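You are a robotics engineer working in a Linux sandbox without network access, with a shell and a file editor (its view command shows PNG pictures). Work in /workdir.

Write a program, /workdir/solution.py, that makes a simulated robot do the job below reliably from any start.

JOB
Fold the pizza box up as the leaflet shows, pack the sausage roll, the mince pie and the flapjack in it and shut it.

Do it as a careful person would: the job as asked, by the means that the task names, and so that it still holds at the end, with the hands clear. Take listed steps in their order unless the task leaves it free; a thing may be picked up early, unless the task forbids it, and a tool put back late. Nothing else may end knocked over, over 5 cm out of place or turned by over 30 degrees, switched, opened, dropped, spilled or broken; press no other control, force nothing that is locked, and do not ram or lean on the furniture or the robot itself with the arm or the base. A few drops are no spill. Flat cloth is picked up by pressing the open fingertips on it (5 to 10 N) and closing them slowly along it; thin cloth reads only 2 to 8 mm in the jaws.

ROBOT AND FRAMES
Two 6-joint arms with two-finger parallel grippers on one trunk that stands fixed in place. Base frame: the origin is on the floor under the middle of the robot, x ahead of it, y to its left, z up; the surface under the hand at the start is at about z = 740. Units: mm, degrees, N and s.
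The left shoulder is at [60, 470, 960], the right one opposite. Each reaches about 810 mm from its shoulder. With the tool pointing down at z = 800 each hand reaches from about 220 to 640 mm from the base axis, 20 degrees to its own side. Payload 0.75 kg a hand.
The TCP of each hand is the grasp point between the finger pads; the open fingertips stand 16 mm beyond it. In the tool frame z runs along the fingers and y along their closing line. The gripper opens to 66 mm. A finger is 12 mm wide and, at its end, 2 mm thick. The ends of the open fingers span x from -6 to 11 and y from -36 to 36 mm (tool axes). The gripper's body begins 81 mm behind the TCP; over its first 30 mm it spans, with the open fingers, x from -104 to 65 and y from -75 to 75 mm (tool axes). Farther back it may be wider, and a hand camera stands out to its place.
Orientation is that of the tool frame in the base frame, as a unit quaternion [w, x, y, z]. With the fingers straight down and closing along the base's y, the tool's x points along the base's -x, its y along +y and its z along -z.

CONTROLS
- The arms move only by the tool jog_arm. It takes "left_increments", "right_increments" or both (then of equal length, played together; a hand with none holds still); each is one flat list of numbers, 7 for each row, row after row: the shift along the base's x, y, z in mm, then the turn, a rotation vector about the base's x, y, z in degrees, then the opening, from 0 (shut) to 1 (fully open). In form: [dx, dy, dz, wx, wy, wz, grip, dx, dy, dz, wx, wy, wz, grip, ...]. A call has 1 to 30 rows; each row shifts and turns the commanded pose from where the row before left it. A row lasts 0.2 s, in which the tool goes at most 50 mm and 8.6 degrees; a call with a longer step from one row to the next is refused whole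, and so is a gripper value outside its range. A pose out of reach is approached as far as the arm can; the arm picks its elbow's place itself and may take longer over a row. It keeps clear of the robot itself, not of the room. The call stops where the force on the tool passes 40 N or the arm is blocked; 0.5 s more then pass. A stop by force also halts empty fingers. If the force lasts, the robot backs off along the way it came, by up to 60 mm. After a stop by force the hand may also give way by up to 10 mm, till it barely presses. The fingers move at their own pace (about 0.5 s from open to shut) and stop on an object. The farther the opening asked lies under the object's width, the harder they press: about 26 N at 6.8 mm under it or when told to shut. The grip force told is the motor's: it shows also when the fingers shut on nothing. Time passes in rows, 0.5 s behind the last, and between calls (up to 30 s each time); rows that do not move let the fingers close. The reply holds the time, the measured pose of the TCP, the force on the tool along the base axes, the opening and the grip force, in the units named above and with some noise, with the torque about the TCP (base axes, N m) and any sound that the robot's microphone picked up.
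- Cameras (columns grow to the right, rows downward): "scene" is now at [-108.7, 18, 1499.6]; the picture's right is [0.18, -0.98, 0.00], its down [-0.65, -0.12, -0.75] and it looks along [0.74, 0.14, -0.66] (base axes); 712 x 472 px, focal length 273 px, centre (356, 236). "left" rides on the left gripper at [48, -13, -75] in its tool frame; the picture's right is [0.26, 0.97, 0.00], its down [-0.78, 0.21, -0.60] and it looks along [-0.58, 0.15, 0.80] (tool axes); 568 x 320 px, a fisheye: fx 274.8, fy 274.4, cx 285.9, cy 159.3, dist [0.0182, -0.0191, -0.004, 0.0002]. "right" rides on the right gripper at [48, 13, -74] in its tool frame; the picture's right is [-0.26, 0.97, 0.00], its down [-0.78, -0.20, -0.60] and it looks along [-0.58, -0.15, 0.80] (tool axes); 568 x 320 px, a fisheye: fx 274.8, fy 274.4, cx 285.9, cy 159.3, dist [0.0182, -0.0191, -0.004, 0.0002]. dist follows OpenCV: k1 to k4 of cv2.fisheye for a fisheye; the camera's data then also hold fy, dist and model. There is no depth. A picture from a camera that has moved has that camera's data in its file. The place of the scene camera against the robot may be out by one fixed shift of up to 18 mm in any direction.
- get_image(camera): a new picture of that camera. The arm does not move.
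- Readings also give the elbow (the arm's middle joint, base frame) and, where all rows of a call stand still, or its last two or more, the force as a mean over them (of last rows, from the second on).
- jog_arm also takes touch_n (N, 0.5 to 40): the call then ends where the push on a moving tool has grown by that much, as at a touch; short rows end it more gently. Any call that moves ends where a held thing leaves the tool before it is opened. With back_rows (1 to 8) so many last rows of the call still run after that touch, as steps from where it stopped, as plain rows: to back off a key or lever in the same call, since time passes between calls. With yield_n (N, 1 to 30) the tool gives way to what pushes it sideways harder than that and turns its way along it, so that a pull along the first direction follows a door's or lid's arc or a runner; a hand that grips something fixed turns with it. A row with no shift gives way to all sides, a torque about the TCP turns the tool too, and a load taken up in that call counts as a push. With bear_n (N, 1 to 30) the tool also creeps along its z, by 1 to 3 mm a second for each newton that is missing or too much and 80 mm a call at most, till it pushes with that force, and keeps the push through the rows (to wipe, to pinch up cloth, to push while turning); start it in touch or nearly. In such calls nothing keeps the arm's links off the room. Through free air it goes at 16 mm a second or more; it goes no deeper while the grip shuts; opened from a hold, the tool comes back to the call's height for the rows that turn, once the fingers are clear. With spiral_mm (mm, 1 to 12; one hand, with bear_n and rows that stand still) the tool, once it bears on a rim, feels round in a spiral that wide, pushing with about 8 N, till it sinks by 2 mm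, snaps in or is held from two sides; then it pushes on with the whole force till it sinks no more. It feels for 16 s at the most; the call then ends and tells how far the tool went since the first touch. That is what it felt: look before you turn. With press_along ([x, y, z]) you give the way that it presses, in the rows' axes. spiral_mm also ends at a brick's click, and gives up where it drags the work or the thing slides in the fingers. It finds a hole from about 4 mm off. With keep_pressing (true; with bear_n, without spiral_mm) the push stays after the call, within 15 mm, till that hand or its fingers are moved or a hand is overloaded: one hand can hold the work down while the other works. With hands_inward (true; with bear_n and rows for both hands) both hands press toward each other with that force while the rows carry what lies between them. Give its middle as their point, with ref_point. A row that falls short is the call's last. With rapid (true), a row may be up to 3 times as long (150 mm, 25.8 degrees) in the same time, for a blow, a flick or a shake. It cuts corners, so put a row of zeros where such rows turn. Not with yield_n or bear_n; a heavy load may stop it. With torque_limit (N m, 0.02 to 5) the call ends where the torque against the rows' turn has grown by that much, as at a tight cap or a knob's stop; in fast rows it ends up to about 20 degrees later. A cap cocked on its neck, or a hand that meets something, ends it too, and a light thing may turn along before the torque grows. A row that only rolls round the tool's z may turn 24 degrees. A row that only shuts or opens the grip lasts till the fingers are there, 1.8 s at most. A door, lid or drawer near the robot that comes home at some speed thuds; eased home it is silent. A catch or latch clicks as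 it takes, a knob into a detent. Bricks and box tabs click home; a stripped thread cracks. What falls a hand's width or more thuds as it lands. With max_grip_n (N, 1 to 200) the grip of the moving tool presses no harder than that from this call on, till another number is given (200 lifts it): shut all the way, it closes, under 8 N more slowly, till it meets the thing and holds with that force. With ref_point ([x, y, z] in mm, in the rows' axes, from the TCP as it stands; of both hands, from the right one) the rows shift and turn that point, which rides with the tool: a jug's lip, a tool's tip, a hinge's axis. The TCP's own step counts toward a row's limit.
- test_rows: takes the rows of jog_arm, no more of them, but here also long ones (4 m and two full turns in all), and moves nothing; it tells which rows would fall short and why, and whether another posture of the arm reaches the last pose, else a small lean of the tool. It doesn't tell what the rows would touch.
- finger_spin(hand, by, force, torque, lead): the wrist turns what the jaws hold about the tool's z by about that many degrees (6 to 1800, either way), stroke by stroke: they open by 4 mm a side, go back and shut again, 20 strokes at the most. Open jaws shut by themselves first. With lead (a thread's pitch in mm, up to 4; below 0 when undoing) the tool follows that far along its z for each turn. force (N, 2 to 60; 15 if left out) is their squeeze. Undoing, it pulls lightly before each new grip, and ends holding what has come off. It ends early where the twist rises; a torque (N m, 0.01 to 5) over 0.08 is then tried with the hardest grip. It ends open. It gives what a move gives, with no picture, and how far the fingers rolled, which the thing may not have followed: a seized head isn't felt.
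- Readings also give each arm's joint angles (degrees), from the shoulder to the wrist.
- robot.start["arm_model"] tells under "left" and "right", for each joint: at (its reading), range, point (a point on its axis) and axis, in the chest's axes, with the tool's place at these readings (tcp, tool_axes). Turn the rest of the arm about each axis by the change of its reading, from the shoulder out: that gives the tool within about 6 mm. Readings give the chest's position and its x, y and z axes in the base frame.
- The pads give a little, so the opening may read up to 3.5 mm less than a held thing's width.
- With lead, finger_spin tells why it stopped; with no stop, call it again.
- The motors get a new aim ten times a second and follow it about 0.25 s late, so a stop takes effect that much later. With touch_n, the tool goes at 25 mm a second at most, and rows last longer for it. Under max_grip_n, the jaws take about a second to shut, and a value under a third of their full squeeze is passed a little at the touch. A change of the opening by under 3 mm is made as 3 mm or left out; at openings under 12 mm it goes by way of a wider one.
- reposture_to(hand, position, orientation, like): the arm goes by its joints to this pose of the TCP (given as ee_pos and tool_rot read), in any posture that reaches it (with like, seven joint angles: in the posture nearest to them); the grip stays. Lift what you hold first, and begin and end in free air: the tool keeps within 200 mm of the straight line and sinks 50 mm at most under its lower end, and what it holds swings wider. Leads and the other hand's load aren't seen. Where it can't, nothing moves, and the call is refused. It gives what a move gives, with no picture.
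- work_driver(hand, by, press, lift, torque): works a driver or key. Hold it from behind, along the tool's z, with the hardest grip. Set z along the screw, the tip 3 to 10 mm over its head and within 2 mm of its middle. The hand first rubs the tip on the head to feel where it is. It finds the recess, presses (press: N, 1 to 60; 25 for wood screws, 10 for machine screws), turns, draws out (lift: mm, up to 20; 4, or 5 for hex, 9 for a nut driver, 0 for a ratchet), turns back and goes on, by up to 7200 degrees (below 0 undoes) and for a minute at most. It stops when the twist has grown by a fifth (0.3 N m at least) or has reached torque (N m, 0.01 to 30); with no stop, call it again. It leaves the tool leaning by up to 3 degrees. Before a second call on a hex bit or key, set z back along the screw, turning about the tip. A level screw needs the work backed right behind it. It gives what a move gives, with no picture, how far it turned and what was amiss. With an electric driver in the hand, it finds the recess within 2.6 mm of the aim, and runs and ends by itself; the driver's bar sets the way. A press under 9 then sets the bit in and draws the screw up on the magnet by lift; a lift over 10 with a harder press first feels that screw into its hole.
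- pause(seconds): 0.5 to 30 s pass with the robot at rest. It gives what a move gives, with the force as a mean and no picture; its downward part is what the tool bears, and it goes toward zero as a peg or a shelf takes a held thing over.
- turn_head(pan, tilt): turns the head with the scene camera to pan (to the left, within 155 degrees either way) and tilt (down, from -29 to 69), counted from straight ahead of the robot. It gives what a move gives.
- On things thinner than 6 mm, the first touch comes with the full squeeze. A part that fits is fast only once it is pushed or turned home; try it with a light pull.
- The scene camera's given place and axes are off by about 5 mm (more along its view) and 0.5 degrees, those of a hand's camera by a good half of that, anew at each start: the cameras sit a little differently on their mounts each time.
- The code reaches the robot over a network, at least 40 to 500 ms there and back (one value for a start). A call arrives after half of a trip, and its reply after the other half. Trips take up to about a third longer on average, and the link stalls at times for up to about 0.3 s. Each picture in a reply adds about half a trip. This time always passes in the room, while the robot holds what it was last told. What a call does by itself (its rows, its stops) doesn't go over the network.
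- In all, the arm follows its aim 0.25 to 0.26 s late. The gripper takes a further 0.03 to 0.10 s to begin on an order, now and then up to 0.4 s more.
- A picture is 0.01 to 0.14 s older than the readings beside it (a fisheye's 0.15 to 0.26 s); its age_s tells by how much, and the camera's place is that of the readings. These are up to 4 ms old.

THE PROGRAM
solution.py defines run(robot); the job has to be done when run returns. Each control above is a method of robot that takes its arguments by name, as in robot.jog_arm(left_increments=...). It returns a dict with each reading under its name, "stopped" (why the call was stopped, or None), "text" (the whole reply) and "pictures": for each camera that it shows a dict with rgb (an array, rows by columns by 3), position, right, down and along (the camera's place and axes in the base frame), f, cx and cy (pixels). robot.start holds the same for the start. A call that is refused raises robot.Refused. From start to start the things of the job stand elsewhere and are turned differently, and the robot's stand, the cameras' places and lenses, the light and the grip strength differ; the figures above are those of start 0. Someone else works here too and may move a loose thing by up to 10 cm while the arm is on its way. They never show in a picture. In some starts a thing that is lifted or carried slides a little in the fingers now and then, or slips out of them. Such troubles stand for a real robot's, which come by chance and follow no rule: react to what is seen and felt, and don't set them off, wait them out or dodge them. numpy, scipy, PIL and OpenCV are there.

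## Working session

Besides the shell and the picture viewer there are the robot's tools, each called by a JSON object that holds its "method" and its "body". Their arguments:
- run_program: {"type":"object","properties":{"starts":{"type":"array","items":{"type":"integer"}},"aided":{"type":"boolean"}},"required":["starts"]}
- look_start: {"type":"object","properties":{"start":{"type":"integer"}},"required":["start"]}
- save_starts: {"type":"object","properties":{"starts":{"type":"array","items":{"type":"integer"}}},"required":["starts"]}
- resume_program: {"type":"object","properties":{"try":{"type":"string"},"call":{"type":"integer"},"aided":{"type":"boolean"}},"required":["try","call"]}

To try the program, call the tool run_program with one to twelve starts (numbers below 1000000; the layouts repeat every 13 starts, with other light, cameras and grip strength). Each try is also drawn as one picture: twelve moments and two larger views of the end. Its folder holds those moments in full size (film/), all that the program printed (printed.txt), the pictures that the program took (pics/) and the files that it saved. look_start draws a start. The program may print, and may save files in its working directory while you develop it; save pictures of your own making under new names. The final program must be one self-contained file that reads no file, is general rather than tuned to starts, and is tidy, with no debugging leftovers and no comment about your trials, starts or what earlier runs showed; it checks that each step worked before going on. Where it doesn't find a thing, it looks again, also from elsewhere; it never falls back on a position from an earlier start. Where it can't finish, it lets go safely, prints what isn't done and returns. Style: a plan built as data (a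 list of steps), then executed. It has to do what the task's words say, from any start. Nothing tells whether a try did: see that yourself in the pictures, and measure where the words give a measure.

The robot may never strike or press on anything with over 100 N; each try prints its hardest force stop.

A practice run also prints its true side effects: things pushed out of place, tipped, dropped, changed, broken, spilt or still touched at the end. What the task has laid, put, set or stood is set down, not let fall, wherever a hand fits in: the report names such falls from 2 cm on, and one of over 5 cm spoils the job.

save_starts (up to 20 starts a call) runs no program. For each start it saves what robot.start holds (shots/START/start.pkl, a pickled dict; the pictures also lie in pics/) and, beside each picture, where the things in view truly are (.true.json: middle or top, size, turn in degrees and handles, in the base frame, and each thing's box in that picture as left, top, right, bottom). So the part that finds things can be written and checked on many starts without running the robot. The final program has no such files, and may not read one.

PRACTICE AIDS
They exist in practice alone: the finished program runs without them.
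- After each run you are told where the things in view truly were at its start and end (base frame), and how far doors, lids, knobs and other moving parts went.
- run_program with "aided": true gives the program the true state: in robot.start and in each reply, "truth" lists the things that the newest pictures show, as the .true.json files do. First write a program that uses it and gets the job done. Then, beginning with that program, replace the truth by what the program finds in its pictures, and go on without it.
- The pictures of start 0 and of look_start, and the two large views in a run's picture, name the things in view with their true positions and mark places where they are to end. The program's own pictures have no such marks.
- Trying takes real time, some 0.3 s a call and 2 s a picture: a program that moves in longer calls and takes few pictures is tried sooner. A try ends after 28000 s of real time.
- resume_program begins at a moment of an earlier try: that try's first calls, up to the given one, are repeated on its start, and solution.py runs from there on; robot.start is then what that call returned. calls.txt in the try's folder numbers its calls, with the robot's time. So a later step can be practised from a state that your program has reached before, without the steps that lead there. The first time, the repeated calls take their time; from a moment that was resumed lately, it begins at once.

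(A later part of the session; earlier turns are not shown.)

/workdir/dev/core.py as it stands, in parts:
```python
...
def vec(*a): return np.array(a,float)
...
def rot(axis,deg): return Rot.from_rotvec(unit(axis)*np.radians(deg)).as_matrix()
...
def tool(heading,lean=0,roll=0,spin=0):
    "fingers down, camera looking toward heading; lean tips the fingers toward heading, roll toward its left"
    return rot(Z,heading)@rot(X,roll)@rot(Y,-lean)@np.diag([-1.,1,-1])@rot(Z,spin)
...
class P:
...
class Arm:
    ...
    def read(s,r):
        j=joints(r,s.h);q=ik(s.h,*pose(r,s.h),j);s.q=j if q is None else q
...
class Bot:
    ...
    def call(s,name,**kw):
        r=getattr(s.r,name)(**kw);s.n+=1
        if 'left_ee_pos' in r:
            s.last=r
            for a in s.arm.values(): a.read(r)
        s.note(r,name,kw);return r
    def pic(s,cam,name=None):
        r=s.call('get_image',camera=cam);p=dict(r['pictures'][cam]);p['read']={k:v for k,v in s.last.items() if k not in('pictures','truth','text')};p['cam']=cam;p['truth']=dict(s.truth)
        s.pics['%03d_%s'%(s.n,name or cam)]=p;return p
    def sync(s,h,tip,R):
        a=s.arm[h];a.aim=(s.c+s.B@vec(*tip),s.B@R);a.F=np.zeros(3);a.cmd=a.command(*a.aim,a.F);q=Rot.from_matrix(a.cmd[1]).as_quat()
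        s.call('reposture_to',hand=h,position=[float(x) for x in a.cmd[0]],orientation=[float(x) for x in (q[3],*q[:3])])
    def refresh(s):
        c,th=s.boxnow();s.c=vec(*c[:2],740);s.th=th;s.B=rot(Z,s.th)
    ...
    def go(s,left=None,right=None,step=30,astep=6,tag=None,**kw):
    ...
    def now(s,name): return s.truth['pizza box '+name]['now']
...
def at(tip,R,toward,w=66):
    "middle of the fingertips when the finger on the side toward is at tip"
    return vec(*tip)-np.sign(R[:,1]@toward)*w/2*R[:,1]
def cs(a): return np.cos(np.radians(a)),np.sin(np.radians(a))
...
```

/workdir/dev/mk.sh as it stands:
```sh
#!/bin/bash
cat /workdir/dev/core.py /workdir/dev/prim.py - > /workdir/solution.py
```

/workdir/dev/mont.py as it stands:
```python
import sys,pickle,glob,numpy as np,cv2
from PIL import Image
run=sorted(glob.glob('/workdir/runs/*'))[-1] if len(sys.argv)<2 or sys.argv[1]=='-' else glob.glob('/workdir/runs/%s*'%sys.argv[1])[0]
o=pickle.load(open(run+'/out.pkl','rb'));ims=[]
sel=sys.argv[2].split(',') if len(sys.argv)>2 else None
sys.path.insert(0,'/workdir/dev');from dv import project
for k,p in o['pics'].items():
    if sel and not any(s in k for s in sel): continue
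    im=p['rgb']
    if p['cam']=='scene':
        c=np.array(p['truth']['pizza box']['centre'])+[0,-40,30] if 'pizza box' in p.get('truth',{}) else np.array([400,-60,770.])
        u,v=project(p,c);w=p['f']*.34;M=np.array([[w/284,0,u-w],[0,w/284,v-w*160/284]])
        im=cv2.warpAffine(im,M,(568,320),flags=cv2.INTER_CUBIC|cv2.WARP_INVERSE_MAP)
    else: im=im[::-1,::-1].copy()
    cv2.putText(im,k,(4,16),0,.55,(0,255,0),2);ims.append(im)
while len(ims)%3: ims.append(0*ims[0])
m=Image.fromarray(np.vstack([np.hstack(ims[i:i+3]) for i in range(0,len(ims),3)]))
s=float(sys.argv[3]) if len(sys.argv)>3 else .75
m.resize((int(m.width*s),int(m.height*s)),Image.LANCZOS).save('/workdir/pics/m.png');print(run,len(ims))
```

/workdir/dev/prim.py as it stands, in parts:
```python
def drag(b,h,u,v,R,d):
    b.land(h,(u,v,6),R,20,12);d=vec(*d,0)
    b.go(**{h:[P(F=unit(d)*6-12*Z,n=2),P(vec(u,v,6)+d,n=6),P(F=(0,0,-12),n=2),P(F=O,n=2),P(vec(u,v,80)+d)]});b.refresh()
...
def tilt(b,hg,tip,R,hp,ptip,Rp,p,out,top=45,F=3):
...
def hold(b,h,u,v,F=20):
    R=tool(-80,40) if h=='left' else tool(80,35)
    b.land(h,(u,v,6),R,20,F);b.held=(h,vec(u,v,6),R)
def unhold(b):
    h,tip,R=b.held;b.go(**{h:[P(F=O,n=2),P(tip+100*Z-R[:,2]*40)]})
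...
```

```bash
cd /workdir; cat >> dev/prim.py <<'E'
def ear(b,s,e,holds=1,N=20):
    "s: side (+1 far), e: end (+1 front)"
    h='left' if e>0 else 'right';R=tool(-90*e,22);R1=tool(-90*e,22,-15*s*e);inn=-s*X;out=e*Y;p0=vec(s*82.5,e*83.2,0);r=42 if e>0 else 38
    def W(p,q,z=14,f=O,w=66): return P(at(p0+inn*p+out*q+z*Z,R,inn,w),R,w,f)
    def V(p,q,z=10,f=O,w=40): return P(at(p0+inn*p+out*q+z*Z,R1,-inn,w),R1,w,f)
    def arc(a,f):
        c,sn=cs(a);k=2+5*abs(sn);return V(r*sn-k*c,r*c+k*sn,f=(inn*c-out*sn)*f)
    b.go(**{h:[V(-24,r,75),V(-24,r)]},tag='beside')
    b.go(**{h:[arc(a,2) for a in range(-10,61,10)]},step=12,tag='60')
    b.go(**{h:[arc(a,2) for a in range(70,126,11)]},step=12,tag='125')
    b.go(**{h:[arc(a,0) for a in (100,80,60)]+[V(30,55),V(30,55,65),W(34,58,65),W(34,58)]},tag='again')
    b.go(**{h:[W(34,25,f=-out),W(34,0,f=-out*2),W(34,-24,f=-out-inn)]},step=12,tag='140')
    b.go(**{h:[P(w=0,F=O),P(n=4)]},max_grip_n=N,tag='pinch')
    for _ in range(holds): b.call('pause',seconds=30)
    b.go(**{h:[P(w=66),P(n=2),W(34,-14),W(34,10,85)]},max_grip_n=200,tag='off')
E
dev/mk.sh <<'E'
def exp(b):
    b.sync('right',(-20,-150,150),tool(80,20));b.sync('left',(0,150,150),tool(-80,30));b.refresh()
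    hold(b,'right',0,-45)
    ear(b,-1,1,0);ear(b,1,1,1);unhold(b);b.go(left=P((0,170,130),tool(-90,25)));b.pic('left')
    print('MARK',b.n,b.c,b.th)
E
```

```text
(no output)
```

{"method": "resume_program", "body": {"try": "028_start4", "call": 36, "aided": true}}

```text
start 4: the program ran to its end; ended at 279 s after 10 calls; force stops 0; side effects: bake box is still touched; picture: runs/030_start4/film.png
truly, at the start (base frame, mm): pizza box middle [397.0, -62.0, 742.0], turned 180.0 degrees; sausage roll middle [317.0, 378.0, 759.0], turned -167.0 degrees; pizza box inside top [397.0, -63.0, 743.0], turned 180.0 degrees; mince pie middle [330.0, 294.0, 759.0], turned -171.0 degrees; flapjack middle [343.0, 210.0, 757.0], turned -176.0 degrees; pizza box right front ear middle [294.0, 51.0, 742.0], turned to 0.0 degrees (shut 90.0, open 0.0); pizza box right side middle [293.0, -61.0, 742.0], turned to -0.0 degrees (shut 90.0, open 0.0); pizza box front wall middle [398.0, 48.0, 742.0], turned to -0.0 degrees (shut 90.0, open 0.0); pizza box wall top middle [398.0, 74.0, 742.0], turned to 0.0 degrees (shut 90.0, open 0.0); pizza box inner wall middle [398.0, 99.0, 742.0], turned to 0.0 degrees (shut 90.0, open 0.0); slate board middle [330.0, 294.0, 744.0], turned -171.0 degrees; pizza box right back ear middle [293.0, -170.0, 742.0], turned to -0.0 degrees (shut 90.0, open 0.0); pizza box back wall middle [397.0, -171.0, 742.0], turned to -0.0 degrees (shut 90.0, open 0.0); pizza box left front ear middle [502.0, 49.0, 742.0], turned to 0.0 degrees (shut 90.0, open 0.0); pizza box left side middle [501.0, -62.0, 742.0], turned to -0.0 degrees (shut 90.0, open 0.0); pizza box left back ear middle [501.0, -171.0, 742.0], turned to -0.0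 degrees (shut 90.0, open 0.0)
truly, at the end (base frame, mm): pizza box middle [429.0, -92.0, 741.0], turned 177.0 degrees; sausage roll middle [317.0, 378.0, 759.0], turned -167.0 degrees; pizza box inside top [429.0, -94.0, 743.0], turned 177.0 degrees; mince pie middle [330.0, 294.0, 759.0], turned -171.0 degrees; flapjack middle [343.0, 210.0, 757.0], turned -176.0 degrees; pizza box back wall middle [424.0, -201.0, 742.0], turned to 0.0 degrees (shut 90.0, open 0.0); pizza box right front ear middle [372.0, -2.0, 771.0], turned to 79.9 degrees (shut 90.0, open 0.0); pizza box right back ear middle [332.0, -196.0, 762.0], turned to -11.1 degrees (shut 90.0, open 0.0); pizza box right side middle [341.0, -88.0, 763.0], turned to 73.8 degrees (shut 90.0, open 0.0); pizza box left back ear middle [510.0, -205.0, 763.0], turned to -1.4 degrees (shut 90.0, open 0.0); pizza box left side middle [514.0, -96.0, 764.0], turned to 80.4 degrees (shut 90.0, open 0.0); pizza box front wall middle [433.0, 17.0, 742.0], turned to 0.0 degrees (shut 90.0, open 0.0); pizza box wall top middle [435.0, 43.0, 742.0], turned to 0.0 degrees (shut 90.0, open 0.0); pizza box inner wall middle [436.0, 68.0, 742.0], turned to -0.0 degrees (shut 90.0, open 0.0); pizza box lid middle [419.0, -305.0, 742.0], turned to -0.0 degrees (shut 90.0, open 0.0); pizza box right lid wing middle [325.0, -304.0, 742.0], turned to 0.0 degrees (shut 90.0, open 0.0)
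truly, parts that move: pizza box right front ear turns from 90 (shut) to 0 (open) degrees: 0 at the start, -11.1 to 150.9 on the way, 79.9 at the end; pizza box right side turns from 90 (shut) to 0 (open) degrees: -0 at the start, -0 to 86.5 on the way, 73.8 at the end; pizza box front wall turns from 90 (shut) to 0 (open) degrees: -0 at the start, -0 to -0 on the way, 0 at the end; pizza box wall top turns from 90 (shut) to 0 (open) degrees: 0 at the start, 0 to 0 on the way, 0 at the end; pizza box inner wall turns from 90 (shut) to 0 (open) degrees: 0 at the start, 0 to 0 on the way, -0 at the end; pizza box right back ear turns from 90 (shut) to 0 (open) degrees: -0 at the start, -11.1 to -0 on the way, -11.1 at the end; pizza box back wall turns from 90 (shut) to 0 (open) degrees: -0 at the start, -0 to -0 on the way, 0 at the end; pizza box left front ear turns from 90 (shut) to 0 (open) degrees: 0 at the start, -1.4 to 0 on the way, -1.4 at the end
#4 beside l [-89.6 124.9  15.7] e [-2.4 -0.3  0.5] F [-1  1  3] w 40.2 0.0 box 1,1,1 +0° t0 lbe=-1 ls=80 rbe=-11 rfe=-11 rs=86
#5 60 l [-28.5 110.8  16.6] e [1.4 1.2 1.4] F [-7  8  2] w 40.2 0.6 box 1,1,1 +0° t0 lbe=-1 lfe=-1 ls=80 rbe=-11 rfe=48 rs=86
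#6 125 l [-28.4  61.2  16.6] e [-3.2 -2.9  1.4] F [-8  9  3] w 40.2 0.0 box 1,1,1 +0° t0 lbe=-1 lfe=-1 ls=80 rbe=-11 rfe=151 rs=80
#7 again l [-80.8 141.6  15.2] e [0.7 0.4 1.2] F [ 1 -2  3] w 66.0 0.1 box 2,2,1 +0° t0 lbe=-1 lfe=-1 ls=80 rbe=-11 rfe=76 rs=76
#8 140 l [-85.3  57.5  13.7] e [-3.8 -1.7 -0.3] F [-7  9  2] w 66.0 0.0 box 2,2,1 +0° t0 lbe=-1 ls=80 rbe=-11 rfe=133 rs=76
#9 pinch l [-80.2  60.   14. ] e [1.3 0.8 0. ] F [-4  6  2] w 24.9 0.5 box 2,2,1 +0° t0 lbe=-1 lfe=-1 ls=80 rbe=-11 rfe=151 rs=75
#10 off l [-79.1  93.5  84.8] e [ 2.4  0.3 -0.2] F [ 8 -8 -5] w 66.0 0.0 box 2,2,1 +0° t0 lbe=-1 ls=80 rbe=-11 rfe=80 rs=74
EXIT UNREACHABLE left [492.1  22.7 821. ]
```

```bash
cd /workdir; dev/mk.sh <<'E'
def exp(b):
    b.sync('right',(-20,-150,150),tool(80,20));b.sync('left',(0,150,150),tool(-80,30));b.refresh()
    hold(b,'left',20,45)
    R=tool(90,15);p=vec(-81.4,-45,1.5);k=np.cross(-X,Z)
    def wp(a,w): return P(p+rot(k,a-90)@vec(0,0,16),rot(k,a-90)@R,w)
    b.go(right=[P(p+90*Z,R,44),wp(b.now('right side'),44)])
    for a,t in ((80,0),(72,0),(64,0),(64,10),(100,0),(115,0),(130,0),(130,10),(70,0),(130,0)):
        a0=b.now('right side')
        b.go(right=[wp(a0,0),P(n=2)]+[wp(x,0) for x in np.linspace(a0,a,5)[1:]])
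        if t: b.call('pause',seconds=t)
        a1=b.now('right side');T=vec(*b.last['right_ft_torque'])
        b.go(right=[wp(x,0) for x in np.linspace(a,np.clip(a,70,85),4)[1:]]+[P(w=66),P(n=2)]);a2=b.now('right side')
        print(a0,'->',a1,'hold',t,'->',a2,'T',np.round(T*100))
E
```

```text
(no output)
```

{"method": "resume_program", "body": {"try": "028_start4", "call": 36, "aided": true}}

```text
start 4: the program ran to its end; ended at 340 s after 26 calls; force stops 0; side effects: bake box is still touched; picture: runs/031_start4/film.png
truly, at the start (base frame, mm): pizza box middle [397.0, -62.0, 742.0], turned 180.0 degrees; sausage roll middle [317.0, 378.0, 759.0], turned -167.0 degrees; pizza box inside top [397.0, -63.0, 743.0], turned 180.0 degrees; mince pie middle [330.0, 294.0, 759.0], turned -171.0 degrees; flapjack middle [343.0, 210.0, 757.0], turned -176.0 degrees; pizza box right front ear middle [294.0, 51.0, 742.0], turned to 0.0 degrees (shut 90.0, open 0.0); pizza box right side middle [293.0, -61.0, 742.0], turned to -0.0 degrees (shut 90.0, open 0.0); pizza box front wall middle [398.0, 48.0, 742.0], turned to -0.0 degrees (shut 90.0, open 0.0); pizza box wall top middle [398.0, 74.0, 742.0], turned to 0.0 degrees (shut 90.0, open 0.0); pizza box inner wall middle [398.0, 99.0, 742.0], turned to 0.0 degrees (shut 90.0, open 0.0); slate board middle [330.0, 294.0, 744.0], turned -171.0 degrees; pizza box right back ear middle [293.0, -170.0, 742.0], turned to -0.0 degrees (shut 90.0, open 0.0); pizza box back wall middle [397.0, -171.0, 742.0], turned to -0.0 degrees (shut 90.0, open 0.0); pizza box left front ear middle [502.0, 49.0, 742.0], turned to 0.0 degrees (shut 90.0, open 0.0); pizza box left side middle [501.0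, -62.0, 742.0], turned to -0.0 degrees (shut 90.0, open 0.0); pizza box left back ear middle [501.0, -171.0, 742.0], turned to -0.0 degrees (shut 90.0, open 0.0)
truly, at the end (base frame, mm): pizza box middle [425.0, -95.0, 741.0], turned 177.0 degrees; sausage roll middle [317.0, 378.0, 759.0], turned -167.0 degrees; pizza box inside top [425.0, -96.0, 743.0], turned 177.0 degrees; mince pie middle [330.0, 294.0, 759.0], turned -171.0 degrees; flapjack middle [343.0, 210.0, 757.0], turned -176.0 degrees; pizza box right back ear middle [332.0, -198.0, 764.0], turned to -10.4 degrees (shut 90.0, open 0.0); pizza box right side middle [343.0, -90.0, 764.0], turned to 86.5 degrees (shut 90.0, open 0.0); pizza box front wall middle [431.0, 15.0, 742.0], turned to 0.5 degrees (shut 90.0, open 0.0); pizza box wall top middle [433.0, 40.0, 742.0], turned to -0.0 degrees (shut 90.0, open 0.0); pizza box left front ear middle [517.0, 12.0, 764.0], turned to -1.3 degrees (shut 90.0, open 0.0); pizza box left side middle [511.0, -99.0, 764.0], turned to 80.3 degrees (shut 90.0, open 0.0); pizza box back wall middle [419.0, -204.0, 741.0], turned to 0.0 degrees (shut 90.0, open 0.0); pizza box inner wall middle [434.0, 66.0, 742.0], turned to -0.0 degrees (shut 90.0, open 0.0); pizza box right front ear middle [344.0, 21.0, 764.0], turned to -9.2 degrees (shut 90.0, open 0.0); pizza box right lid wing middle [319.0, -305.0, 742.0], turned to 0.0 degrees (shut 90.0, open 0.0); pizza box left back ear middle [505.0, -208.0, 763.0], turned to -1.4 degrees (shut 90.0, open 0.0)
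truly, parts that move: pizza box right front ear turns from 90 (shut) to 0 (open) degrees: 0 at the start, -11.1 to 0 on the way, -9.2 at the end; pizza box right side turns from 90 (shut) to 0 (open) degrees: -0 at the start, -0 to 130.2 on the way, 86.5 at the end; pizza box front wall turns from 90 (shut) to 0 (open) degrees: -0 at the start, -0 to 0.5 on the way, 0.5 at the end; pizza box wall top turns from 90 (shut) to 0 (open) degrees: 0 at the start, 0 to 0 on the way, -0 at the end; pizza box inner wall turns from 90 (shut) to 0 (open) degrees: 0 at the start, 0 to 0 on the way, -0 at the end; pizza box right back ear turns from 90 (shut) to 0 (open) degrees: -0 at the start, -11.1 to -0 on the way, -10.4 at the end; pizza box back wall turns from 90 (shut) to 0 (open) degrees: -0 at the start, -0 to -0 on the way, 0 at the end; pizza box left front ear turns from 90 (shut) to 0 (open) degrees: 0 at the start, -1.4 to 0 on the way, -1.3 at the end
86.5 -> 80.1 hold 0 -> 80.0 T [20. 10. 13.]
80.0 -> 72.6 hold 0 -> 72.5 T [-25.  -3.  -8.]
72.5 -> 65.2 hold 0 -> 69.6 T [-13.   8.  -4.]
69.6 -> 64.6 hold 10 -> 69.6 T [25. -4.  3.]
69.6 -> 99.9 hold 0 -> 86.5 T [31. -9. -1.]
86.5 -> 114.9 hold 0 -> 86.5 T [ 33. -16.  -7.]
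86.5 -> 130.1 hold 0 -> 86.5 T [17. -8.  1.]
86.5 -> 130.2 hold 10 -> 86.5 T [ -2. -15.  12.]
86.5 -> 71.4 hold 0 -> 71.3 T [-29.  -1. -18.]
71.3 -> 130.2 hold 0 -> 86.5 T [ 30. -20.  -7.]
```

```bash
cd /workdir; cat >> dev/prim.py <<'E'
def ear(b,s,e,holds=1,top=122):
    "s: side (+1 far), e: end (+1 front)"
    h='left' if e>0 else 'right';R1=tool(-90*e,25 if s<0 else 32,-12*s*e);inn=-s*X;out=e*Y;p0=vec(s*82.5,e*83.2,0);r=42 if e>0 else 38
    def V(p,q,z=10,f=O,w=40): return P(at(p0+inn*p+out*q+z*Z,R1,-inn,w),R1,w,f)
    def arc(a,f):
        c,sn=cs(a);k=2+5*abs(sn);return V(r*sn-k*c,r*c+k*sn,f=(inn*c-out*sn)*f)
    b.go(**{h:[V(-24,r+10,62),V(-24,r)]+[arc(a,2) for a in list(range(-10,111,10))+[top]]},step=20,tag='ear')
    for _ in range(holds): b.call('pause',seconds=30)
    b.go(**{h:[arc(a,0) for a in (100,80,60)]+[V(30,55),V(30,55,62),V(-25,-15,62),V(-25,-15,30),V(-8,-15,30),V(2,-15,30,inn*1.5),P(n=2)]},step=20,tag='tap')
    b.go(**{h:[V(-20,-15,30),V(-20,5,70)]},tag='off')
def front1(b):
    tilt(b,'right',(-82,-45,20),tool(90,30),'left',(0,84,5),tool(-70,30),(0,86.6,0),Y,40)
    h='left';R=tool(0,10,-18);p=vec(0,86.6,0);out=Y;r=80;L=95
    hold(b,'right',0,-30)
    nrm=lambda a:-out*cs(a)[1]+Z*cs(a)[0]
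    def arc(a,r,f=0): return P(at(p+r*(out*cs(a)[0]+Z*cs(a)[1])+1.5*Z-2*nrm(a),R,out),R,66,f*nrm(a))
    b.go(left=[P(arc(0,L+15).tip+70*Z,R,66),arc(4,L+15),arc(6,r+4)],tag='under')
    b.go(left=[arc(a,r,min(3,a/15)) for a in range(10,96,5)],tag='up')
    b.go(left=[arc(a,r) for a in (80,65,50,40)]+[arc(40,L+15),arc(60,L+40)],tag='off')
def front2(b):
    def A(v,z,roll,w,f=O):
        R=tool(0,10,roll);return P(at((0,v,z),R,-Y,w),R,w,f)
    def E(a,f=0): c,s=cs(a);return A(86.6+95*c+5,1.5+95*s-15,-25,50,vec(0,-s,c)*f)
    def C(c,roll,w,f=7):
        co,si=cs(c);hc,hs=cs(c/2);return A(86.6-6.6*hs-28*si+2.5*co,46.6+6.6*hc+28*co+2.5*si,roll,w,-f*vec(0,co,si))
    b.go(left=[A(185,110,-25,50),A(175,50,-25,50)]+[E(a,2.5) for a in range(45,91,5)],tag='90')
    b.go(left=[C(c,-25,50,min(7,3+c/8)) for c in range(0,46,9)],tag='c45')
    b.go(left=[C(c,-25,46) for c in range(54,91,9)],tag='c90');b.pic('right')
    b.go(left=[C(100,-20,44),C(110,-12,42),C(120,-5,38),C(130,0,34,4)],tag='c130')
    b.go(left=[P((0,83.3,22),tool(0,10),0,O,n=4),P(n=3)],tag='pinch');b.pic('right')
    b.go(left=[P(w=44),P(n=2),P((0,90,110))],tag='off')
E
dev/mk.sh <<'E'
def exp(b):
    b.sync('right',(-20,-150,150),tool(80,20));b.sync('left',(0,150,150),tool(-80,30));b.refresh()
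    drag(b,'left',0,20,tool(-80,35),(-32,35));b.go(left=P((0,150,120)))
    hold(b,'right',0,-45)
    ear(b,-1,1,1);ear(b,1,1,1);unhold(b);b.refresh()
    print('MARK',b.n,b.c,b.th)
    front1(b);print('MARK',b.n)
    front2(b);unhold(b);b.pic('left');b.pic('right')
    print('MARK',b.n,b.c,b.th)
E
```

```text
(no output)
```

{"method": "resume_program", "body": {"try": "028_start4", "call": 36, "aided": true}}

```text
start 4: the program ran to its end; ended at 401 s after 36 calls; force stops 0; side effects: none; picture: runs/032_start4/film.png
truly, at the start (base frame, mm): pizza box middle [397.0, -62.0, 742.0], turned 180.0 degrees; sausage roll middle [317.0, 378.0, 759.0], turned -167.0 degrees; pizza box inside top [397.0, -63.0, 743.0], turned 180.0 degrees; mince pie middle [330.0, 294.0, 759.0], turned -171.0 degrees; flapjack middle [343.0, 210.0, 757.0], turned -176.0 degrees; pizza box right front ear middle [294.0, 51.0, 742.0], turned to 0.0 degrees (shut 90.0, open 0.0); pizza box right side middle [293.0, -61.0, 742.0], turned to -0.0 degrees (shut 90.0, open 0.0); pizza box front wall middle [398.0, 48.0, 742.0], turned to -0.0 degrees (shut 90.0, open 0.0); pizza box wall top middle [398.0, 74.0, 742.0], turned to 0.0 degrees (shut 90.0, open 0.0); pizza box inner wall middle [398.0, 99.0, 742.0], turned to 0.0 degrees (shut 90.0, open 0.0); slate board middle [330.0, 294.0, 744.0], turned -171.0 degrees; pizza box right back ear middle [293.0, -170.0, 742.0], turned to -0.0 degrees (shut 90.0, open 0.0); pizza box back wall middle [397.0, -171.0, 742.0], turned to -0.0 degrees (shut 90.0, open 0.0); pizza box left front ear middle [502.0, 49.0, 742.0], turned to 0.0 degrees (shut 90.0, open 0.0); pizza box left side middle [501.0, -62.0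, 742.0], turned to -0.0 degrees (shut 90.0, open 0.0); pizza box left back ear middle [501.0, -171.0, 742.0], turned to -0.0 degrees (shut 90.0, open 0.0)
truly, at the end (base frame, mm): pizza box middle [401.0, -57.0, 742.0], turned 179.0 degrees; sausage roll middle [317.0, 378.0, 759.0], turned -167.0 degrees; pizza box inside top [401.0, -59.0, 743.0], turned 179.0 degrees; mince pie middle [330.0, 294.0, 759.0], turned -171.0 degrees; flapjack middle [343.0, 210.0, 757.0], turned -176.0 degrees; pizza box inner wall middle [402.0, 42.0, 799.0], turned to 28.9 degrees (shut 90.0, open 0.0); pizza box wall top middle [402.0, 57.0, 779.0], turned to 52.3 degrees (shut 90.0, open 0.0); pizza box front wall middle [402.0, 44.0, 759.0], turned to 49.9 degrees (shut 90.0, open 0.0); pizza box right front ear middle [348.0, 29.0, 766.0], turned to 84.4 degrees (shut 90.0, open 0.0); pizza box left front ear middle [460.0, 31.0, 768.0], turned to 79.1 degrees (shut 90.0, open 0.0); pizza box back wall middle [400.0, -167.0, 742.0], turned to 0.0 degrees (shut 90.0, open 0.0); pizza box right back ear middle [313.0, -165.0, 764.0], turned to -11.1 degrees (shut 90.0, open 0.0); pizza box right side middle [318.0, -57.0, 764.0], turned to 86.7 degrees (shut 90.0, open 0.0); pizza box left back ear middle [486.0, -167.0, 763.0], turned to -1.3 degrees (shut 90.0, open 0.0); pizza box left side middle [487.0, -58.0, 764.0], turned to 80.3 degrees (shut 90.0, open 0.0); pizza box lid middle [399.0, -271.0, 741.0], turned to -0.0 degrees (shut 90.0, open 0.0)
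truly, parts that move: pizza box right front ear turns from 90 (shut) to 0 (open) degrees: 0 at the start, -11.1 to 141.4 on the way, 84.4 at the end; pizza box right side turns from 90 (shut) to 0 (open) degrees: -0 at the start, -0 to 91.8 on the way, 86.7 at the end; pizza box front wall turns from 90 (shut) to 0 (open) degrees: -0 at the start, -0 to 92 on the way, 49.9 at the end; pizza box wall top turns from 90 (shut) to 0 (open) degrees: 0 at the start, -0.3 to 96.8 on the way, 52.3 at the end; pizza box inner wall turns from 90 (shut) to 0 (open) degrees: 0 at the start, -0.1 to 59 on the way, 28.9 at the end; pizza box right back ear turns from 90 (shut) to 0 (open) degrees: -0 at the start, -11.1 to -0 on the way, -11.1 at the end; pizza box back wall turns from 90 (shut) to 0 (open) degrees: -0 at the start, -1.8 to -0 on the way, 0 at the end; pizza box left front ear turns from 90 (shut) to 0 (open) degrees: 0 at the start, -1.4 to 121.3 on the way, 79.1 at the end
. ] F [-5  7  4] w 39.9 0.1 box 1,1,1 +0° t0 lbe=-1 lfe=-1 ls=80 rbe=-11 rfe=137 rs=83
#9 tap l [-58.3  70.1  35.4] e [2.6 1.9 1.2] F [-6  6  3] w 40.2 0.9 box 2,1,1 +0° t0 lbe=-1 lfe=-1 ls=80 rbe=-11 rfe=78 rs=92
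#10 off l [-81.7  88.   74.5] e [ 1.3 -0.2  0.3] F [ 5 -7 -5] w 39.9 0.0 box 2,1,1 +0° t0 lbe=-1 ls=80 rbe=-11 rfe=69 rs=85
#11 ear l [24.5 66.  15.9] e [ 0.4 -0.3  1.7] F [-9  8  2] w 39.9 0.0 box 2,1,1 +0° t0 lbe=-1 lfe=118 ls=79 rbe=-11 rfe=69 rs=85
#13 tap l [64.7 70.4 34.1] e [ 3.7  2.2 -0.1] F [ 19 -10  -7] w 40.8 2.8 box 1,2,1 +1° t0 lbe=-1 lfe=70 ls=92 rbe=-11 rfe=69 rs=85
#14 off l [84.9 89.3 76.5] e [1.9 1.1 2.3] F [13 -9 -4] w 39.9 0.0 box 1,2,1 +1° t0 lbe=-1 lfe=70 ls=81 rbe=-11 rfe=69 rs=85
MARK 15 [401. -57. 740.] -0.2864693488417416
#18 grip r [-81.9 -45.6  19.5] e [ 0.1 -0.6 -0.5] F [0 0 2] w 1.8 33.3 box -1,-0,2 +0° t0 lfe=70 ls=80 rbe=-11 rfe=71 rs=89
#19 tilt r [-80.4  -9.5 104.6] e [ 1.6 -7.2  4.3] F [-10 -20   8] w 1.8 33.2 box -1,19,56 +0° t39 bw=-2 fw=39 lbe=-1 lfe=72 ls=78 rbe=-11 rfe=95 rs=91
   back box -1,-0,2 +0° t0 fw=9 lbe=-1 lfe=71 ls=78 rbe=-11 rfe=82 rs=87
#23 under l [ -1.2 142.2  17.5] e [-1.2  3.3 -1. ] F [-7  9  3] w 66.0 1.0 box 0,0,1 +0° t0 fw=9 lbe=-1 lfe=71 ls=78 rbe=-11 rfe=82 rs=87
#24 up l [ 0.5 48.4 94.8] e [ 0.5 -1.8  3.2] F [-6 10  2] w 66.0 0.7 box 0,0,1 +0° t0 fw=88 iw=6 lbe=-1 lfe=89 ls=74 rbe=-11 rfe=89 rs=84 wt=8
#25 off l [ -0.2 124.6 128.2] e [-0.2  0.1  0.6] F [ 1 -1 -6] w 65.7 0.0 box 0,0,1 +0° t0 fw=41 iw=1 lbe=-1 lfe=72 ls=74 rbe=-11 rfe=84 rs=84 wt=1
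MARK 25
#26 90 l [  0.3 112.6  73.8] e [ 0.3 -1.7  2.9] F [-6  7  3] w 49.8 0.0 box 1,0,1 +0° t0 fw=83 iw=4 lbe=-1 lfe=87 ls=73 rbe=-11 rfe=88 rs=84 wt=4
#27 c45 l [-1.3 86.1 66.1] e [-1.3 -2.6  2.5] F [-3  7  8] w 49.8 0.5 box 1,0,1 +0° t0 fw=92 iw=13 lbe=-1 lfe=97 ls=74 rbe=-11 rfe=107 rs=83 wt=20
#28 c90 l [-2.3 71.8 44.8] e [-2.3 -2.9  0.8] F [-4  3  8] w 46.5 2.3 box 1,0,1 +0° t0 fw=91 iw=13 lbe=-1 lfe=106 ls=83 rbe=-11 rfe=98 rs=84 wt=66
#30 c130 l [-1.3 74.5 35.3] e [-1.3 -0.1  2. ] F [-8  9  7] w 34.2 0.1 box 1,0,1 +0° t0 fw=87 iw=28 lbe=-1 lfe=89 ls=90 rbe=-11 rfe=89 rs=90 wt=93
#31 pinch l [-0.3 78.5 34.6] e [-0.3 -4.8 12.6] F [ 4 -6  3] w 13.2 33.4 box 1,0,1 -0° t0 fw=90 iw=59 lbe=-1 lfe=90 ls=90 rbe=-11 rfe=90 rs=90 wt=97
#33 off l [  0.8  89.9 110.8] e [ 0.8 -0.1  0.8] F [ 1 -2 -5] w 44.1 0.0 box 1,0,1 -0° t0 fw=50 iw=29 lbe=-1 lfe=79 ls=80 rbe=-11 rfe=84 rs=87 wt=52
MARK 36 [400. -57. 740.] -0.2864693488417416
```

```bash
cd /workdir; python dev/mont.py - "" 1; cat runs/032_start4/calls.txt | tail -14 | cut -c1-80
```

```text
/workdir/runs/032_start4 6
59 379.3 s jog_arm
60 383.5 s jog_arm
61 385.7 s jog_arm
62 389.6 s jog_arm
63 391.4 s jog_arm
64 393.0 s jog_arm
65 393.1 s get_image
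66 394.9 s jog_arm
67 397.0 s jog_arm
68 397.1 s get_image
69 399.1 s jog_arm
70 401.1 s jog_arm
71 401.2 s get_image
72 401.4 s get_image
```

View /workdir/pics/m.png

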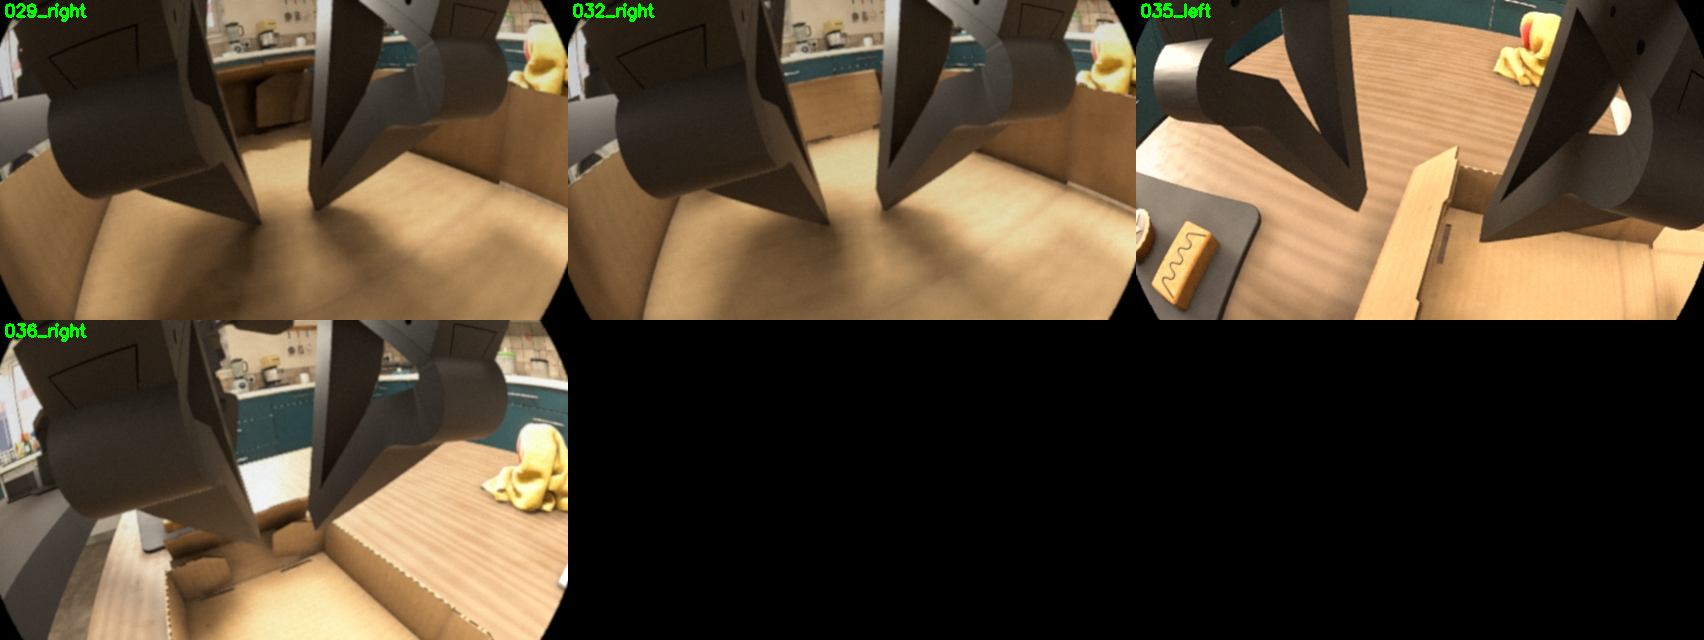

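```bash
cd /workdir; cat >> dev/prim.py <<'E'
def front2(b,fw,c0):
    def G(fw,c,roll,w,f=O,r=28,back=0):
        d=lambda a:vec(0,*cs(a));H=vec(0,86.6,1.5)+45.1*d(fw)+6.6*d(fw+c*.6);n=d(fw+c-90)
        tip=H+r*d(fw+c)+2.5*n if fw+c>=96 else H+43*d(fw+c)+vec(0,5,-15)
        R=tool(0,10,roll);return P(at(tip+back*n,R,-Y,w),R,w,-f*n if np.isscalar(f) else f)
    s=G(fw,c0,-25,50,back=20)
    b.go(left=[P(s.tip+50*Z,s.R,50),s]+[G(a,c0,-25,50,2.5) for a in np.linspace(fw,90,9)],tag='90')
    b.go(left=[G(90,c,-25,50-c/22,min(7,3+c/8)) for c in np.arange(c0,95,9)],tag='c90')
    b.go(left=[G(90,100,-20,44,7),G(90,110,-12,42,7),G(90,120,-5,38,7),G(90,130,0,36,(0,0,-8))],tag='c130')
    b.go(left=[P((0,76,18),tool(0,10),30,(0,0,-8),n=3),P((0,78,14),w=26,F=(0,0,-5),n=3)],tag='low')
    b.go(left=[P((0,83.3,14),tool(0,10),0,(0,0,-4),n=4),P(n=3)],tag='pinch');b.pic('right')
    b.go(left=[P(w=44,F=O),P(n=2),P((0,85,110))],tag='off')
E
dev/mk.sh <<'E'
def exp(b):
    b.sync('right',(-20,-150,150),tool(80,20));b.sync('left',(0,150,150),tool(0,10));b.refresh()
    hold(b,'right',0,-30)
    front2(b,50,81);unhold(b);b.pic('left');b.pic('right')
    print('MARK',b.n,b.c,b.th)
E
```

```text
(no output)
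```

{"method": "resume_program", "body": {"try": "032_start4", "call": 72, "aided": true}}

```text
start 4: the program ran to its end; ended at 422 s after 13 calls; force stops 0; side effects: none; picture: runs/033_start4/film.png
truly, at the start (base frame, mm): pizza box middle [397.0, -62.0, 742.0], turned 180.0 degrees; sausage roll middle [317.0, 378.0, 759.0], turned -167.0 degrees; pizza box inside top [397.0, -63.0, 743.0], turned 180.0 degrees; mince pie middle [330.0, 294.0, 759.0], turned -171.0 degrees; flapjack middle [343.0, 210.0, 757.0], turned -176.0 degrees; pizza box right front ear middle [294.0, 51.0, 742.0], turned to 0.0 degrees (shut 90.0, open 0.0); pizza box right side middle [293.0, -61.0, 742.0], turned to -0.0 degrees (shut 90.0, open 0.0); pizza box front wall middle [398.0, 48.0, 742.0], turned to -0.0 degrees (shut 90.0, open 0.0); pizza box wall top middle [398.0, 74.0, 742.0], turned to 0.0 degrees (shut 90.0, open 0.0); pizza box inner wall middle [398.0, 99.0, 742.0], turned to 0.0 degrees (shut 90.0, open 0.0); slate board middle [330.0, 294.0, 744.0], turned -171.0 degrees; pizza box right back ear middle [293.0, -170.0, 742.0], turned to -0.0 degrees (shut 90.0, open 0.0); pizza box back wall middle [397.0, -171.0, 742.0], turned to -0.0 degrees (shut 90.0, open 0.0); pizza box left front ear middle [502.0, 49.0, 742.0], turned to 0.0 degrees (shut 90.0, open 0.0); pizza box left side middle [501.0, -62.0, 742.0], turned to -0.0 degrees (shut 90.0, open 0.0); pizza box left back ear middle [501.0, -171.0, 742.0], turned to -0.0 degrees (shut 90.0, open 0.0)
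truly, at the end (base frame, mm): pizza box middle [402.0, -56.0, 742.0], turned 180.0 degrees; sausage roll middle [317.0, 378.0, 759.0], turned -167.0 degrees; pizza box inside top [402.0, -58.0, 743.0], turned 180.0 degrees; mince pie middle [330.0, 294.0, 759.0], turned -171.0 degrees; flapjack middle [343.0, 210.0, 757.0], turned -176.0 degrees; pizza box inner wall middle [403.0, 40.0, 796.0], turned to 39.9 degrees (shut 90.0, open 0.0); pizza box wall top middle [403.0, 59.0, 779.0], turned to 53.1 degrees (shut 90.0, open 0.0); pizza box front wall middle [403.0, 45.0, 759.0], turned to 50.1 degrees (shut 90.0, open 0.0); pizza box right front ear middle [348.0, 30.0, 766.0], turned to 84.4 degrees (shut 90.0, open 0.0); pizza box left front ear middle [460.0, 32.0, 768.0], turned to 79.2 degrees (shut 90.0, open 0.0); pizza box right side middle [319.0, -55.0, 764.0], turned to 86.7 degrees (shut 90.0, open 0.0); pizza box back wall middle [401.0, -165.0, 742.0], turned to 0.0 degrees (shut 90.0, open 0.0); pizza box right back ear middle [314.0, -164.0, 764.0], turned to -11.1 degrees (shut 90.0, open 0.0); pizza box left side middle [487.0, -57.0, 764.0], turned to 80.3 degrees (shut 90.0, open 0.0); pizza box left back ear middle [487.0, -165.0, 763.0], turned to -1.3 degrees (shut 90.0, open 0.0); pizza box lid middle [401.0, -269.0, 741.0], turned to -0.0 degrees (shut 90.0, open 0.0)
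truly, parts that move: pizza box right front ear turns from 90 (shut) to 0 (open) degrees: 0 at the start, -11.1 to 141.4 on the way, 84.4 at the end; pizza box right side turns from 90 (shut) to 0 (open) degrees: -0 at the start, -0 to 91.8 on the way, 86.7 at the end; pizza box front wall turns from 90 (shut) to 0 (open) degrees: -0 at the start, -0 to 92 on the way, 50.1 at the end; pizza box wall top turns from 90 (shut) to 0 (open) degrees: 0 at the start, -0.3 to 96.8 on the way, 53.1 at the end; pizza box inner wall turns from 90 (shut) to 0 (open) degrees: 0 at the start, -0.1 to 81.3 on the way, 39.9 at the end; pizza box right back ear turns from 90 (shut) to 0 (open) degrees: -0 at the start, -11.1 to -0 on the way, -11.1 at the end; pizza box back wall turns from 90 (shut) to 0 (open) degrees: -0 at the start, -1.8 to -0 on the way, 0 at the end; pizza box left front ear turns from 90 (shut) to 0 (open) degrees: 0 at the start, -1.4 to 121.3 on the way, 79.2 at the end
#4 90 l [-2.4 78.1 45.2] e [-2.4  1.  -2.1] F [-6  8  2] w 50.1 0.2 box 1,1,1 +0° t0 fw=77 iw=30 lbe=-1 lfe=98 ls=79 rbe=-11 rfe=88 rs=85 wt=60
#5 c90 l [-2.3 74.9 39.8] e [-2.3  0.8 -3.5] F [-5  5  6] w 46.5 0.6 box 1,1,1 +0° t0 fw=78 iw=37 lbe=-1 lfe=100 ls=82 rbe=-11 rfe=88 rs=85 wt=62
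#6 c130 l [-2.5 75.6 27.9] e [-2.5  0.5 -4. ] F [-6  7  7] w 37.8 0.8 box 1,1,1 +0° t0 fw=83 iw=56 lbe=-1 lfe=89 ls=90 rbe=-11 rfe=89 rs=90 wt=74
#7 low l [-3.8 75.3 11.9] e [-3.8 -2.7 -2.1] F [ 0 -2  6] w 26.4 0.5 box 1,1,1 +0° t0 fw=88 iw=58 lbe=-1 lfe=90 ls=90 rbe=-11 rfe=90 rs=90 wt=94
#8 pinch l [-3.5 79.  11.9] e [-3.5 -4.3 -2.1] F [  7 -12  -6] w 17.4 24.1 box 1,1,1 +0° t0 fw=88 iw=81 lbe=-1 lfe=90 ls=89 rbe=-11 rfe=90 rs=89 wt=84
#10 off l [  0.1  84.1 110.9] e [ 0.1 -0.9  0.9] F [ 1 -2 -5] w 44.1 0.0 box 1,1,1 +0° t0 fw=50 iw=40 lbe=-1 lfe=79 ls=80 rbe=-11 rfe=84 rs=87 wt=53
MARK 13 [401. -57. 740.] -0.7864693488417416
```

```bash
cd /workdir; python - <<'E'
s=open('dev/prim.py').read()
s=s.replace("""    b.go(left=[P((0,83.3,14),tool(0,10),0,(0,0,-4),n=4),P(n=3)],tag='pinch');b.pic('right')
    b.go(left=[P(w=44,F=O),P(n=2),P((0,85,110))],tag='off')
""","""    b.go(left=[P((0,80,12),tool(0,10),0,O,n=4),P(n=3)],tag='pinch')
    b.go(left=P(n=10),tag='wait')
    for r in (-5,-10,-15,0,8,0): b.go(left=[P(R=tool(0,10,r),n=3)],tag='roll%d'%r)
    b.pic('right')
    b.go(left=[P(w=44,F=O),P(n=2),P((0,85,110))],tag='off')
""")
open('dev/prim.py','w').write(s)
E
dev/mk.sh <<'E'
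def exp(b):
    b.sync('right',(-20,-150,150),tool(80,20));b.sync('left',(0,150,150),tool(0,10));b.refresh()
    hold(b,'right',0,-30)
    front2(b,50,81);unhold(b);b.pic('left');b.pic('right')
    print('MARK',b.n,b.c,b.th)
E
```

```text
(no output)
```

{"method": "resume_program", "body": {"try": "032_start4", "call": 72, "aided": true}}

```text
start 4: the program ran to its end; ended at 433 s after 20 calls; force stops 0; side effects: none; picture: runs/034_start4/film.png
truly, at the start (base frame, mm): pizza box middle [397.0, -62.0, 742.0], turned 180.0 degrees; sausage roll middle [317.0, 378.0, 759.0], turned -167.0 degrees; pizza box inside top [397.0, -63.0, 743.0], turned 180.0 degrees; mince pie middle [330.0, 294.0, 759.0], turned -171.0 degrees; flapjack middle [343.0, 210.0, 757.0], turned -176.0 degrees; pizza box right front ear middle [294.0, 51.0, 742.0], turned to 0.0 degrees (shut 90.0, open 0.0); pizza box right side middle [293.0, -61.0, 742.0], turned to -0.0 degrees (shut 90.0, open 0.0); pizza box front wall middle [398.0, 48.0, 742.0], turned to -0.0 degrees (shut 90.0, open 0.0); pizza box wall top middle [398.0, 74.0, 742.0], turned to 0.0 degrees (shut 90.0, open 0.0); pizza box inner wall middle [398.0, 99.0, 742.0], turned to 0.0 degrees (shut 90.0, open 0.0); slate board middle [330.0, 294.0, 744.0], turned -171.0 degrees; pizza box right back ear middle [293.0, -170.0, 742.0], turned to -0.0 degrees (shut 90.0, open 0.0); pizza box back wall middle [397.0, -171.0, 742.0], turned to -0.0 degrees (shut 90.0, open 0.0); pizza box left front ear middle [502.0, 49.0, 742.0], turned to 0.0 degrees (shut 90.0, open 0.0); pizza box left side middle [501.0, -62.0, 742.0], turned to -0.0 degrees (shut 90.0, open 0.0); pizza box left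 back ear middle [501.0, -171.0, 742.0], turned to -0.0 degrees (shut 90.0, open 0.0)
truly, at the end (base frame, mm): pizza box middle [404.0, -57.0, 742.0], turned 179.0 degrees; sausage roll middle [317.0, 378.0, 759.0], turned -167.0 degrees; pizza box inside top [404.0, -59.0, 743.0], turned 179.0 degrees; mince pie middle [330.0, 294.0, 759.0], turned -171.0 degrees; flapjack middle [343.0, 210.0, 757.0], turned -176.0 degrees; pizza box wall top middle [407.0, 26.0, 787.0], turned to 80.0 degrees (shut 90.0, open 0.0); pizza box inner wall middle [406.0, 23.0, 765.0], turned to 98.9 degrees (shut 90.0, open 0.0); pizza box front wall middle [407.0, 30.0, 764.0], turned to 89.4 degrees (shut 90.0, open 0.0); pizza box right front ear middle [353.0, 28.0, 765.0], turned to 89.6 degrees (shut 90.0, open 0.0); pizza box right side middle [322.0, -55.0, 764.0], turned to 88.8 degrees (shut 90.0, open 0.0); pizza box right back ear middle [315.0, -163.0, 764.0], turned to -11.1 degrees (shut 90.0, open 0.0); pizza box back wall middle [402.0, -166.0, 741.0], turned to -0.0 degrees (shut 90.0, open 0.0); pizza box left back ear middle [484.0, -168.0, 764.0], turned to -1.3 degrees (shut 90.0, open 0.0); pizza box left side middle [486.0, -59.0, 764.0], turned to 88.8 degrees (shut 90.0, open 0.0); pizza box lid middle [399.0, -270.0, 741.0], turned to 0.0 degrees (shut 90.0, open 0.0); pizza box right lid wing middle [305.0, -271.0, 742.0], turned to 0.0 degrees (shut 90.0, open 0.0)
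truly, parts that move: pizza box right front ear turns from 90 (shut) to 0 (open) degrees: 0 at the start, 0 to 90 on the way, 89.6 at the end; pizza box right side turns from 90 (shut) to 0 (open) degrees: -0 at the start, -0 to 90 on the way, 88.8 at the end; pizza box front wall turns from 90 (shut) to 0 (open) degrees: -0 at the start, -0 to 90.6 on the way, 89.4 at the end; pizza box wall top turns from 90 (shut) to 0 (open) degrees: 0 at the start, 0 to 96.6 on the way, 80 at the end; pizza box inner wall turns from 90 (shut) to 0 (open) degrees: 0 at the start, 0 to 109.4 on the way, 98.9 at the end; pizza box right back ear turns from 90 (shut) to 0 (open) degrees: -0 at the start, -11.1 to -0 on the way, -11.1 at the end; pizza box back wall turns from 90 (shut) to 0 (open) degrees: -0 at the start, -0 to 0.1 on the way, -0 at the end; pizza box left front ear turns from 90 (shut) to 0 (open) degrees: 0 at the start, 0 to 102.1 on the way, 89.6 at the end
#4 90 l [-2.6 78.1 45. ] e [-2.6  1.1 -2.3] F [-6  7  3] w 50.1 0.0 box 1,1,1 +0° t0 fw=78 iw=30 lbe=-1 lfe=98 ls=79 rbe=-11 rfe=88 rs=85 wt=60
#5 c90 l [-2.9 73.5 40.6] e [-2.9 -0.6 -2.7] F [-2  2  8] w 46.2 1.4 box 1,1,1 +0° t0 fw=80 iw=36 lbe=-1 lfe=102 ls=82 rbe=-11 rfe=88 rs=85 wt=60
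#6 c130 l [-3.1 75.2 28.9] e [-3.1  0.1 -2.9] F [-6  7  6] w 37.8 0.8 box 1,1,1 +0° t0 fw=82 iw=57 lbe=-1 lfe=89 ls=90 rbe=-11 rfe=89 rs=90 wt=72
#7 low l [-4.9 76.2  8. ] e [-4.9 -1.8 -6. ] F [ 3 -5  3] w 26.7 0.4 box 1,1,1 +0° t0 fw=89 iw=60 lbe=-1 lfe=90 ls=90 rbe=-11 rfe=90 rs=90 wt=97
#8 pinch l [-4.8 78.5  8.2] e [-4.8 -1.5 -3.8] F [ 1 -4  6] w 16.8 22.4 box 1,1,1 +0° t0 fw=90 iw=90 lbe=-1 lfe=90 ls=89 rbe=-11 rfe=90 rs=89 wt=77
#9 wait l [-3.4 82.4  7.7] e [-3.4  2.4 -4.3] F [-5  6  5] w 8.4 18.0 box 2,0,1 +0° t0 fw=90 iw=108 lbe=-1 lfe=90 ls=88 rbe=-11 rfe=90 rs=88 wt=72
#10 roll-5 l [-2.9 81.5  8.1] e [-2.9  1.5 -3.9] F [  6 -11  -6] w 9.0 20.0 box 2,0,1 +0° t0 fw=90 iw=108 lbe=-1 lfe=90 ls=88 rbe=-11 rfe=90 rs=88 wt=72
#11 roll-10 l [-2.5 79.9  9. ] e [-2.5 -0.1 -3. ] F [ 10 -13  -8] w 10.8 33.0 box 2,0,1 +0° t0 fw=90 iw=109 lbe=-1 lfe=90 ls=88 rbe=-11 rfe=90 rs=88 wt=69
#12 roll-15 l [-2.5 78.5  9.1] e [-2.5 -1.5 -2.9] F [  9 -12  -7] w 13.2 33.7 box 2,0,1 +0° t0 fw=90 iw=109 lbe=-1 lfe=90 ls=88 rbe=-11 rfe=90 rs=88 wt=65
  #13 heard: click, click
#13 roll0 l [-3.9 83.1  8.4] e [-3.9  3.1 -3.6] F [-11  16   3] w 8.4 30.8 box 2,1,1 +0° t0 fw=90 iw=100 lbe=-1 lfe=90 ls=89 rbe=-11 rfe=90 rs=89 wt=80
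#14 roll8 l [-2.1 84.5  7.7] e [-2.1  4.5 -4.3] F [-12  18   1] w 9.3 33.1 box 3,0,2 -0° t0 fw=91 iw=100 lbe=-1 lfe=90 ls=89 rbe=-11 rfe=90 rs=89 wt=81
#15 roll0 l [-0.5 82.8  8.2] e [-0.5  2.8 -3.8] F [  9 -11  -7] w 8.4 31.3 box 4,0,1 -1° t0 fw=90 iw=100 lbe=-1 lfe=90 ls=89 rbe=-11 rfe=90 rs=89 wt=80
#17 off l [ -0.3  83.5 110.1] e [-0.3 -1.5  0.1] F [ 1 -1 -5] w 44.4 0.0 box 4,0,1 -1° t0 fw=89 iw=99 lbe=-1 lfe=90 ls=89 rbe=-11 rfe=90 rs=89 wt=80
MARK 20 [401. -57. 740.] -0.7864693488417416
```

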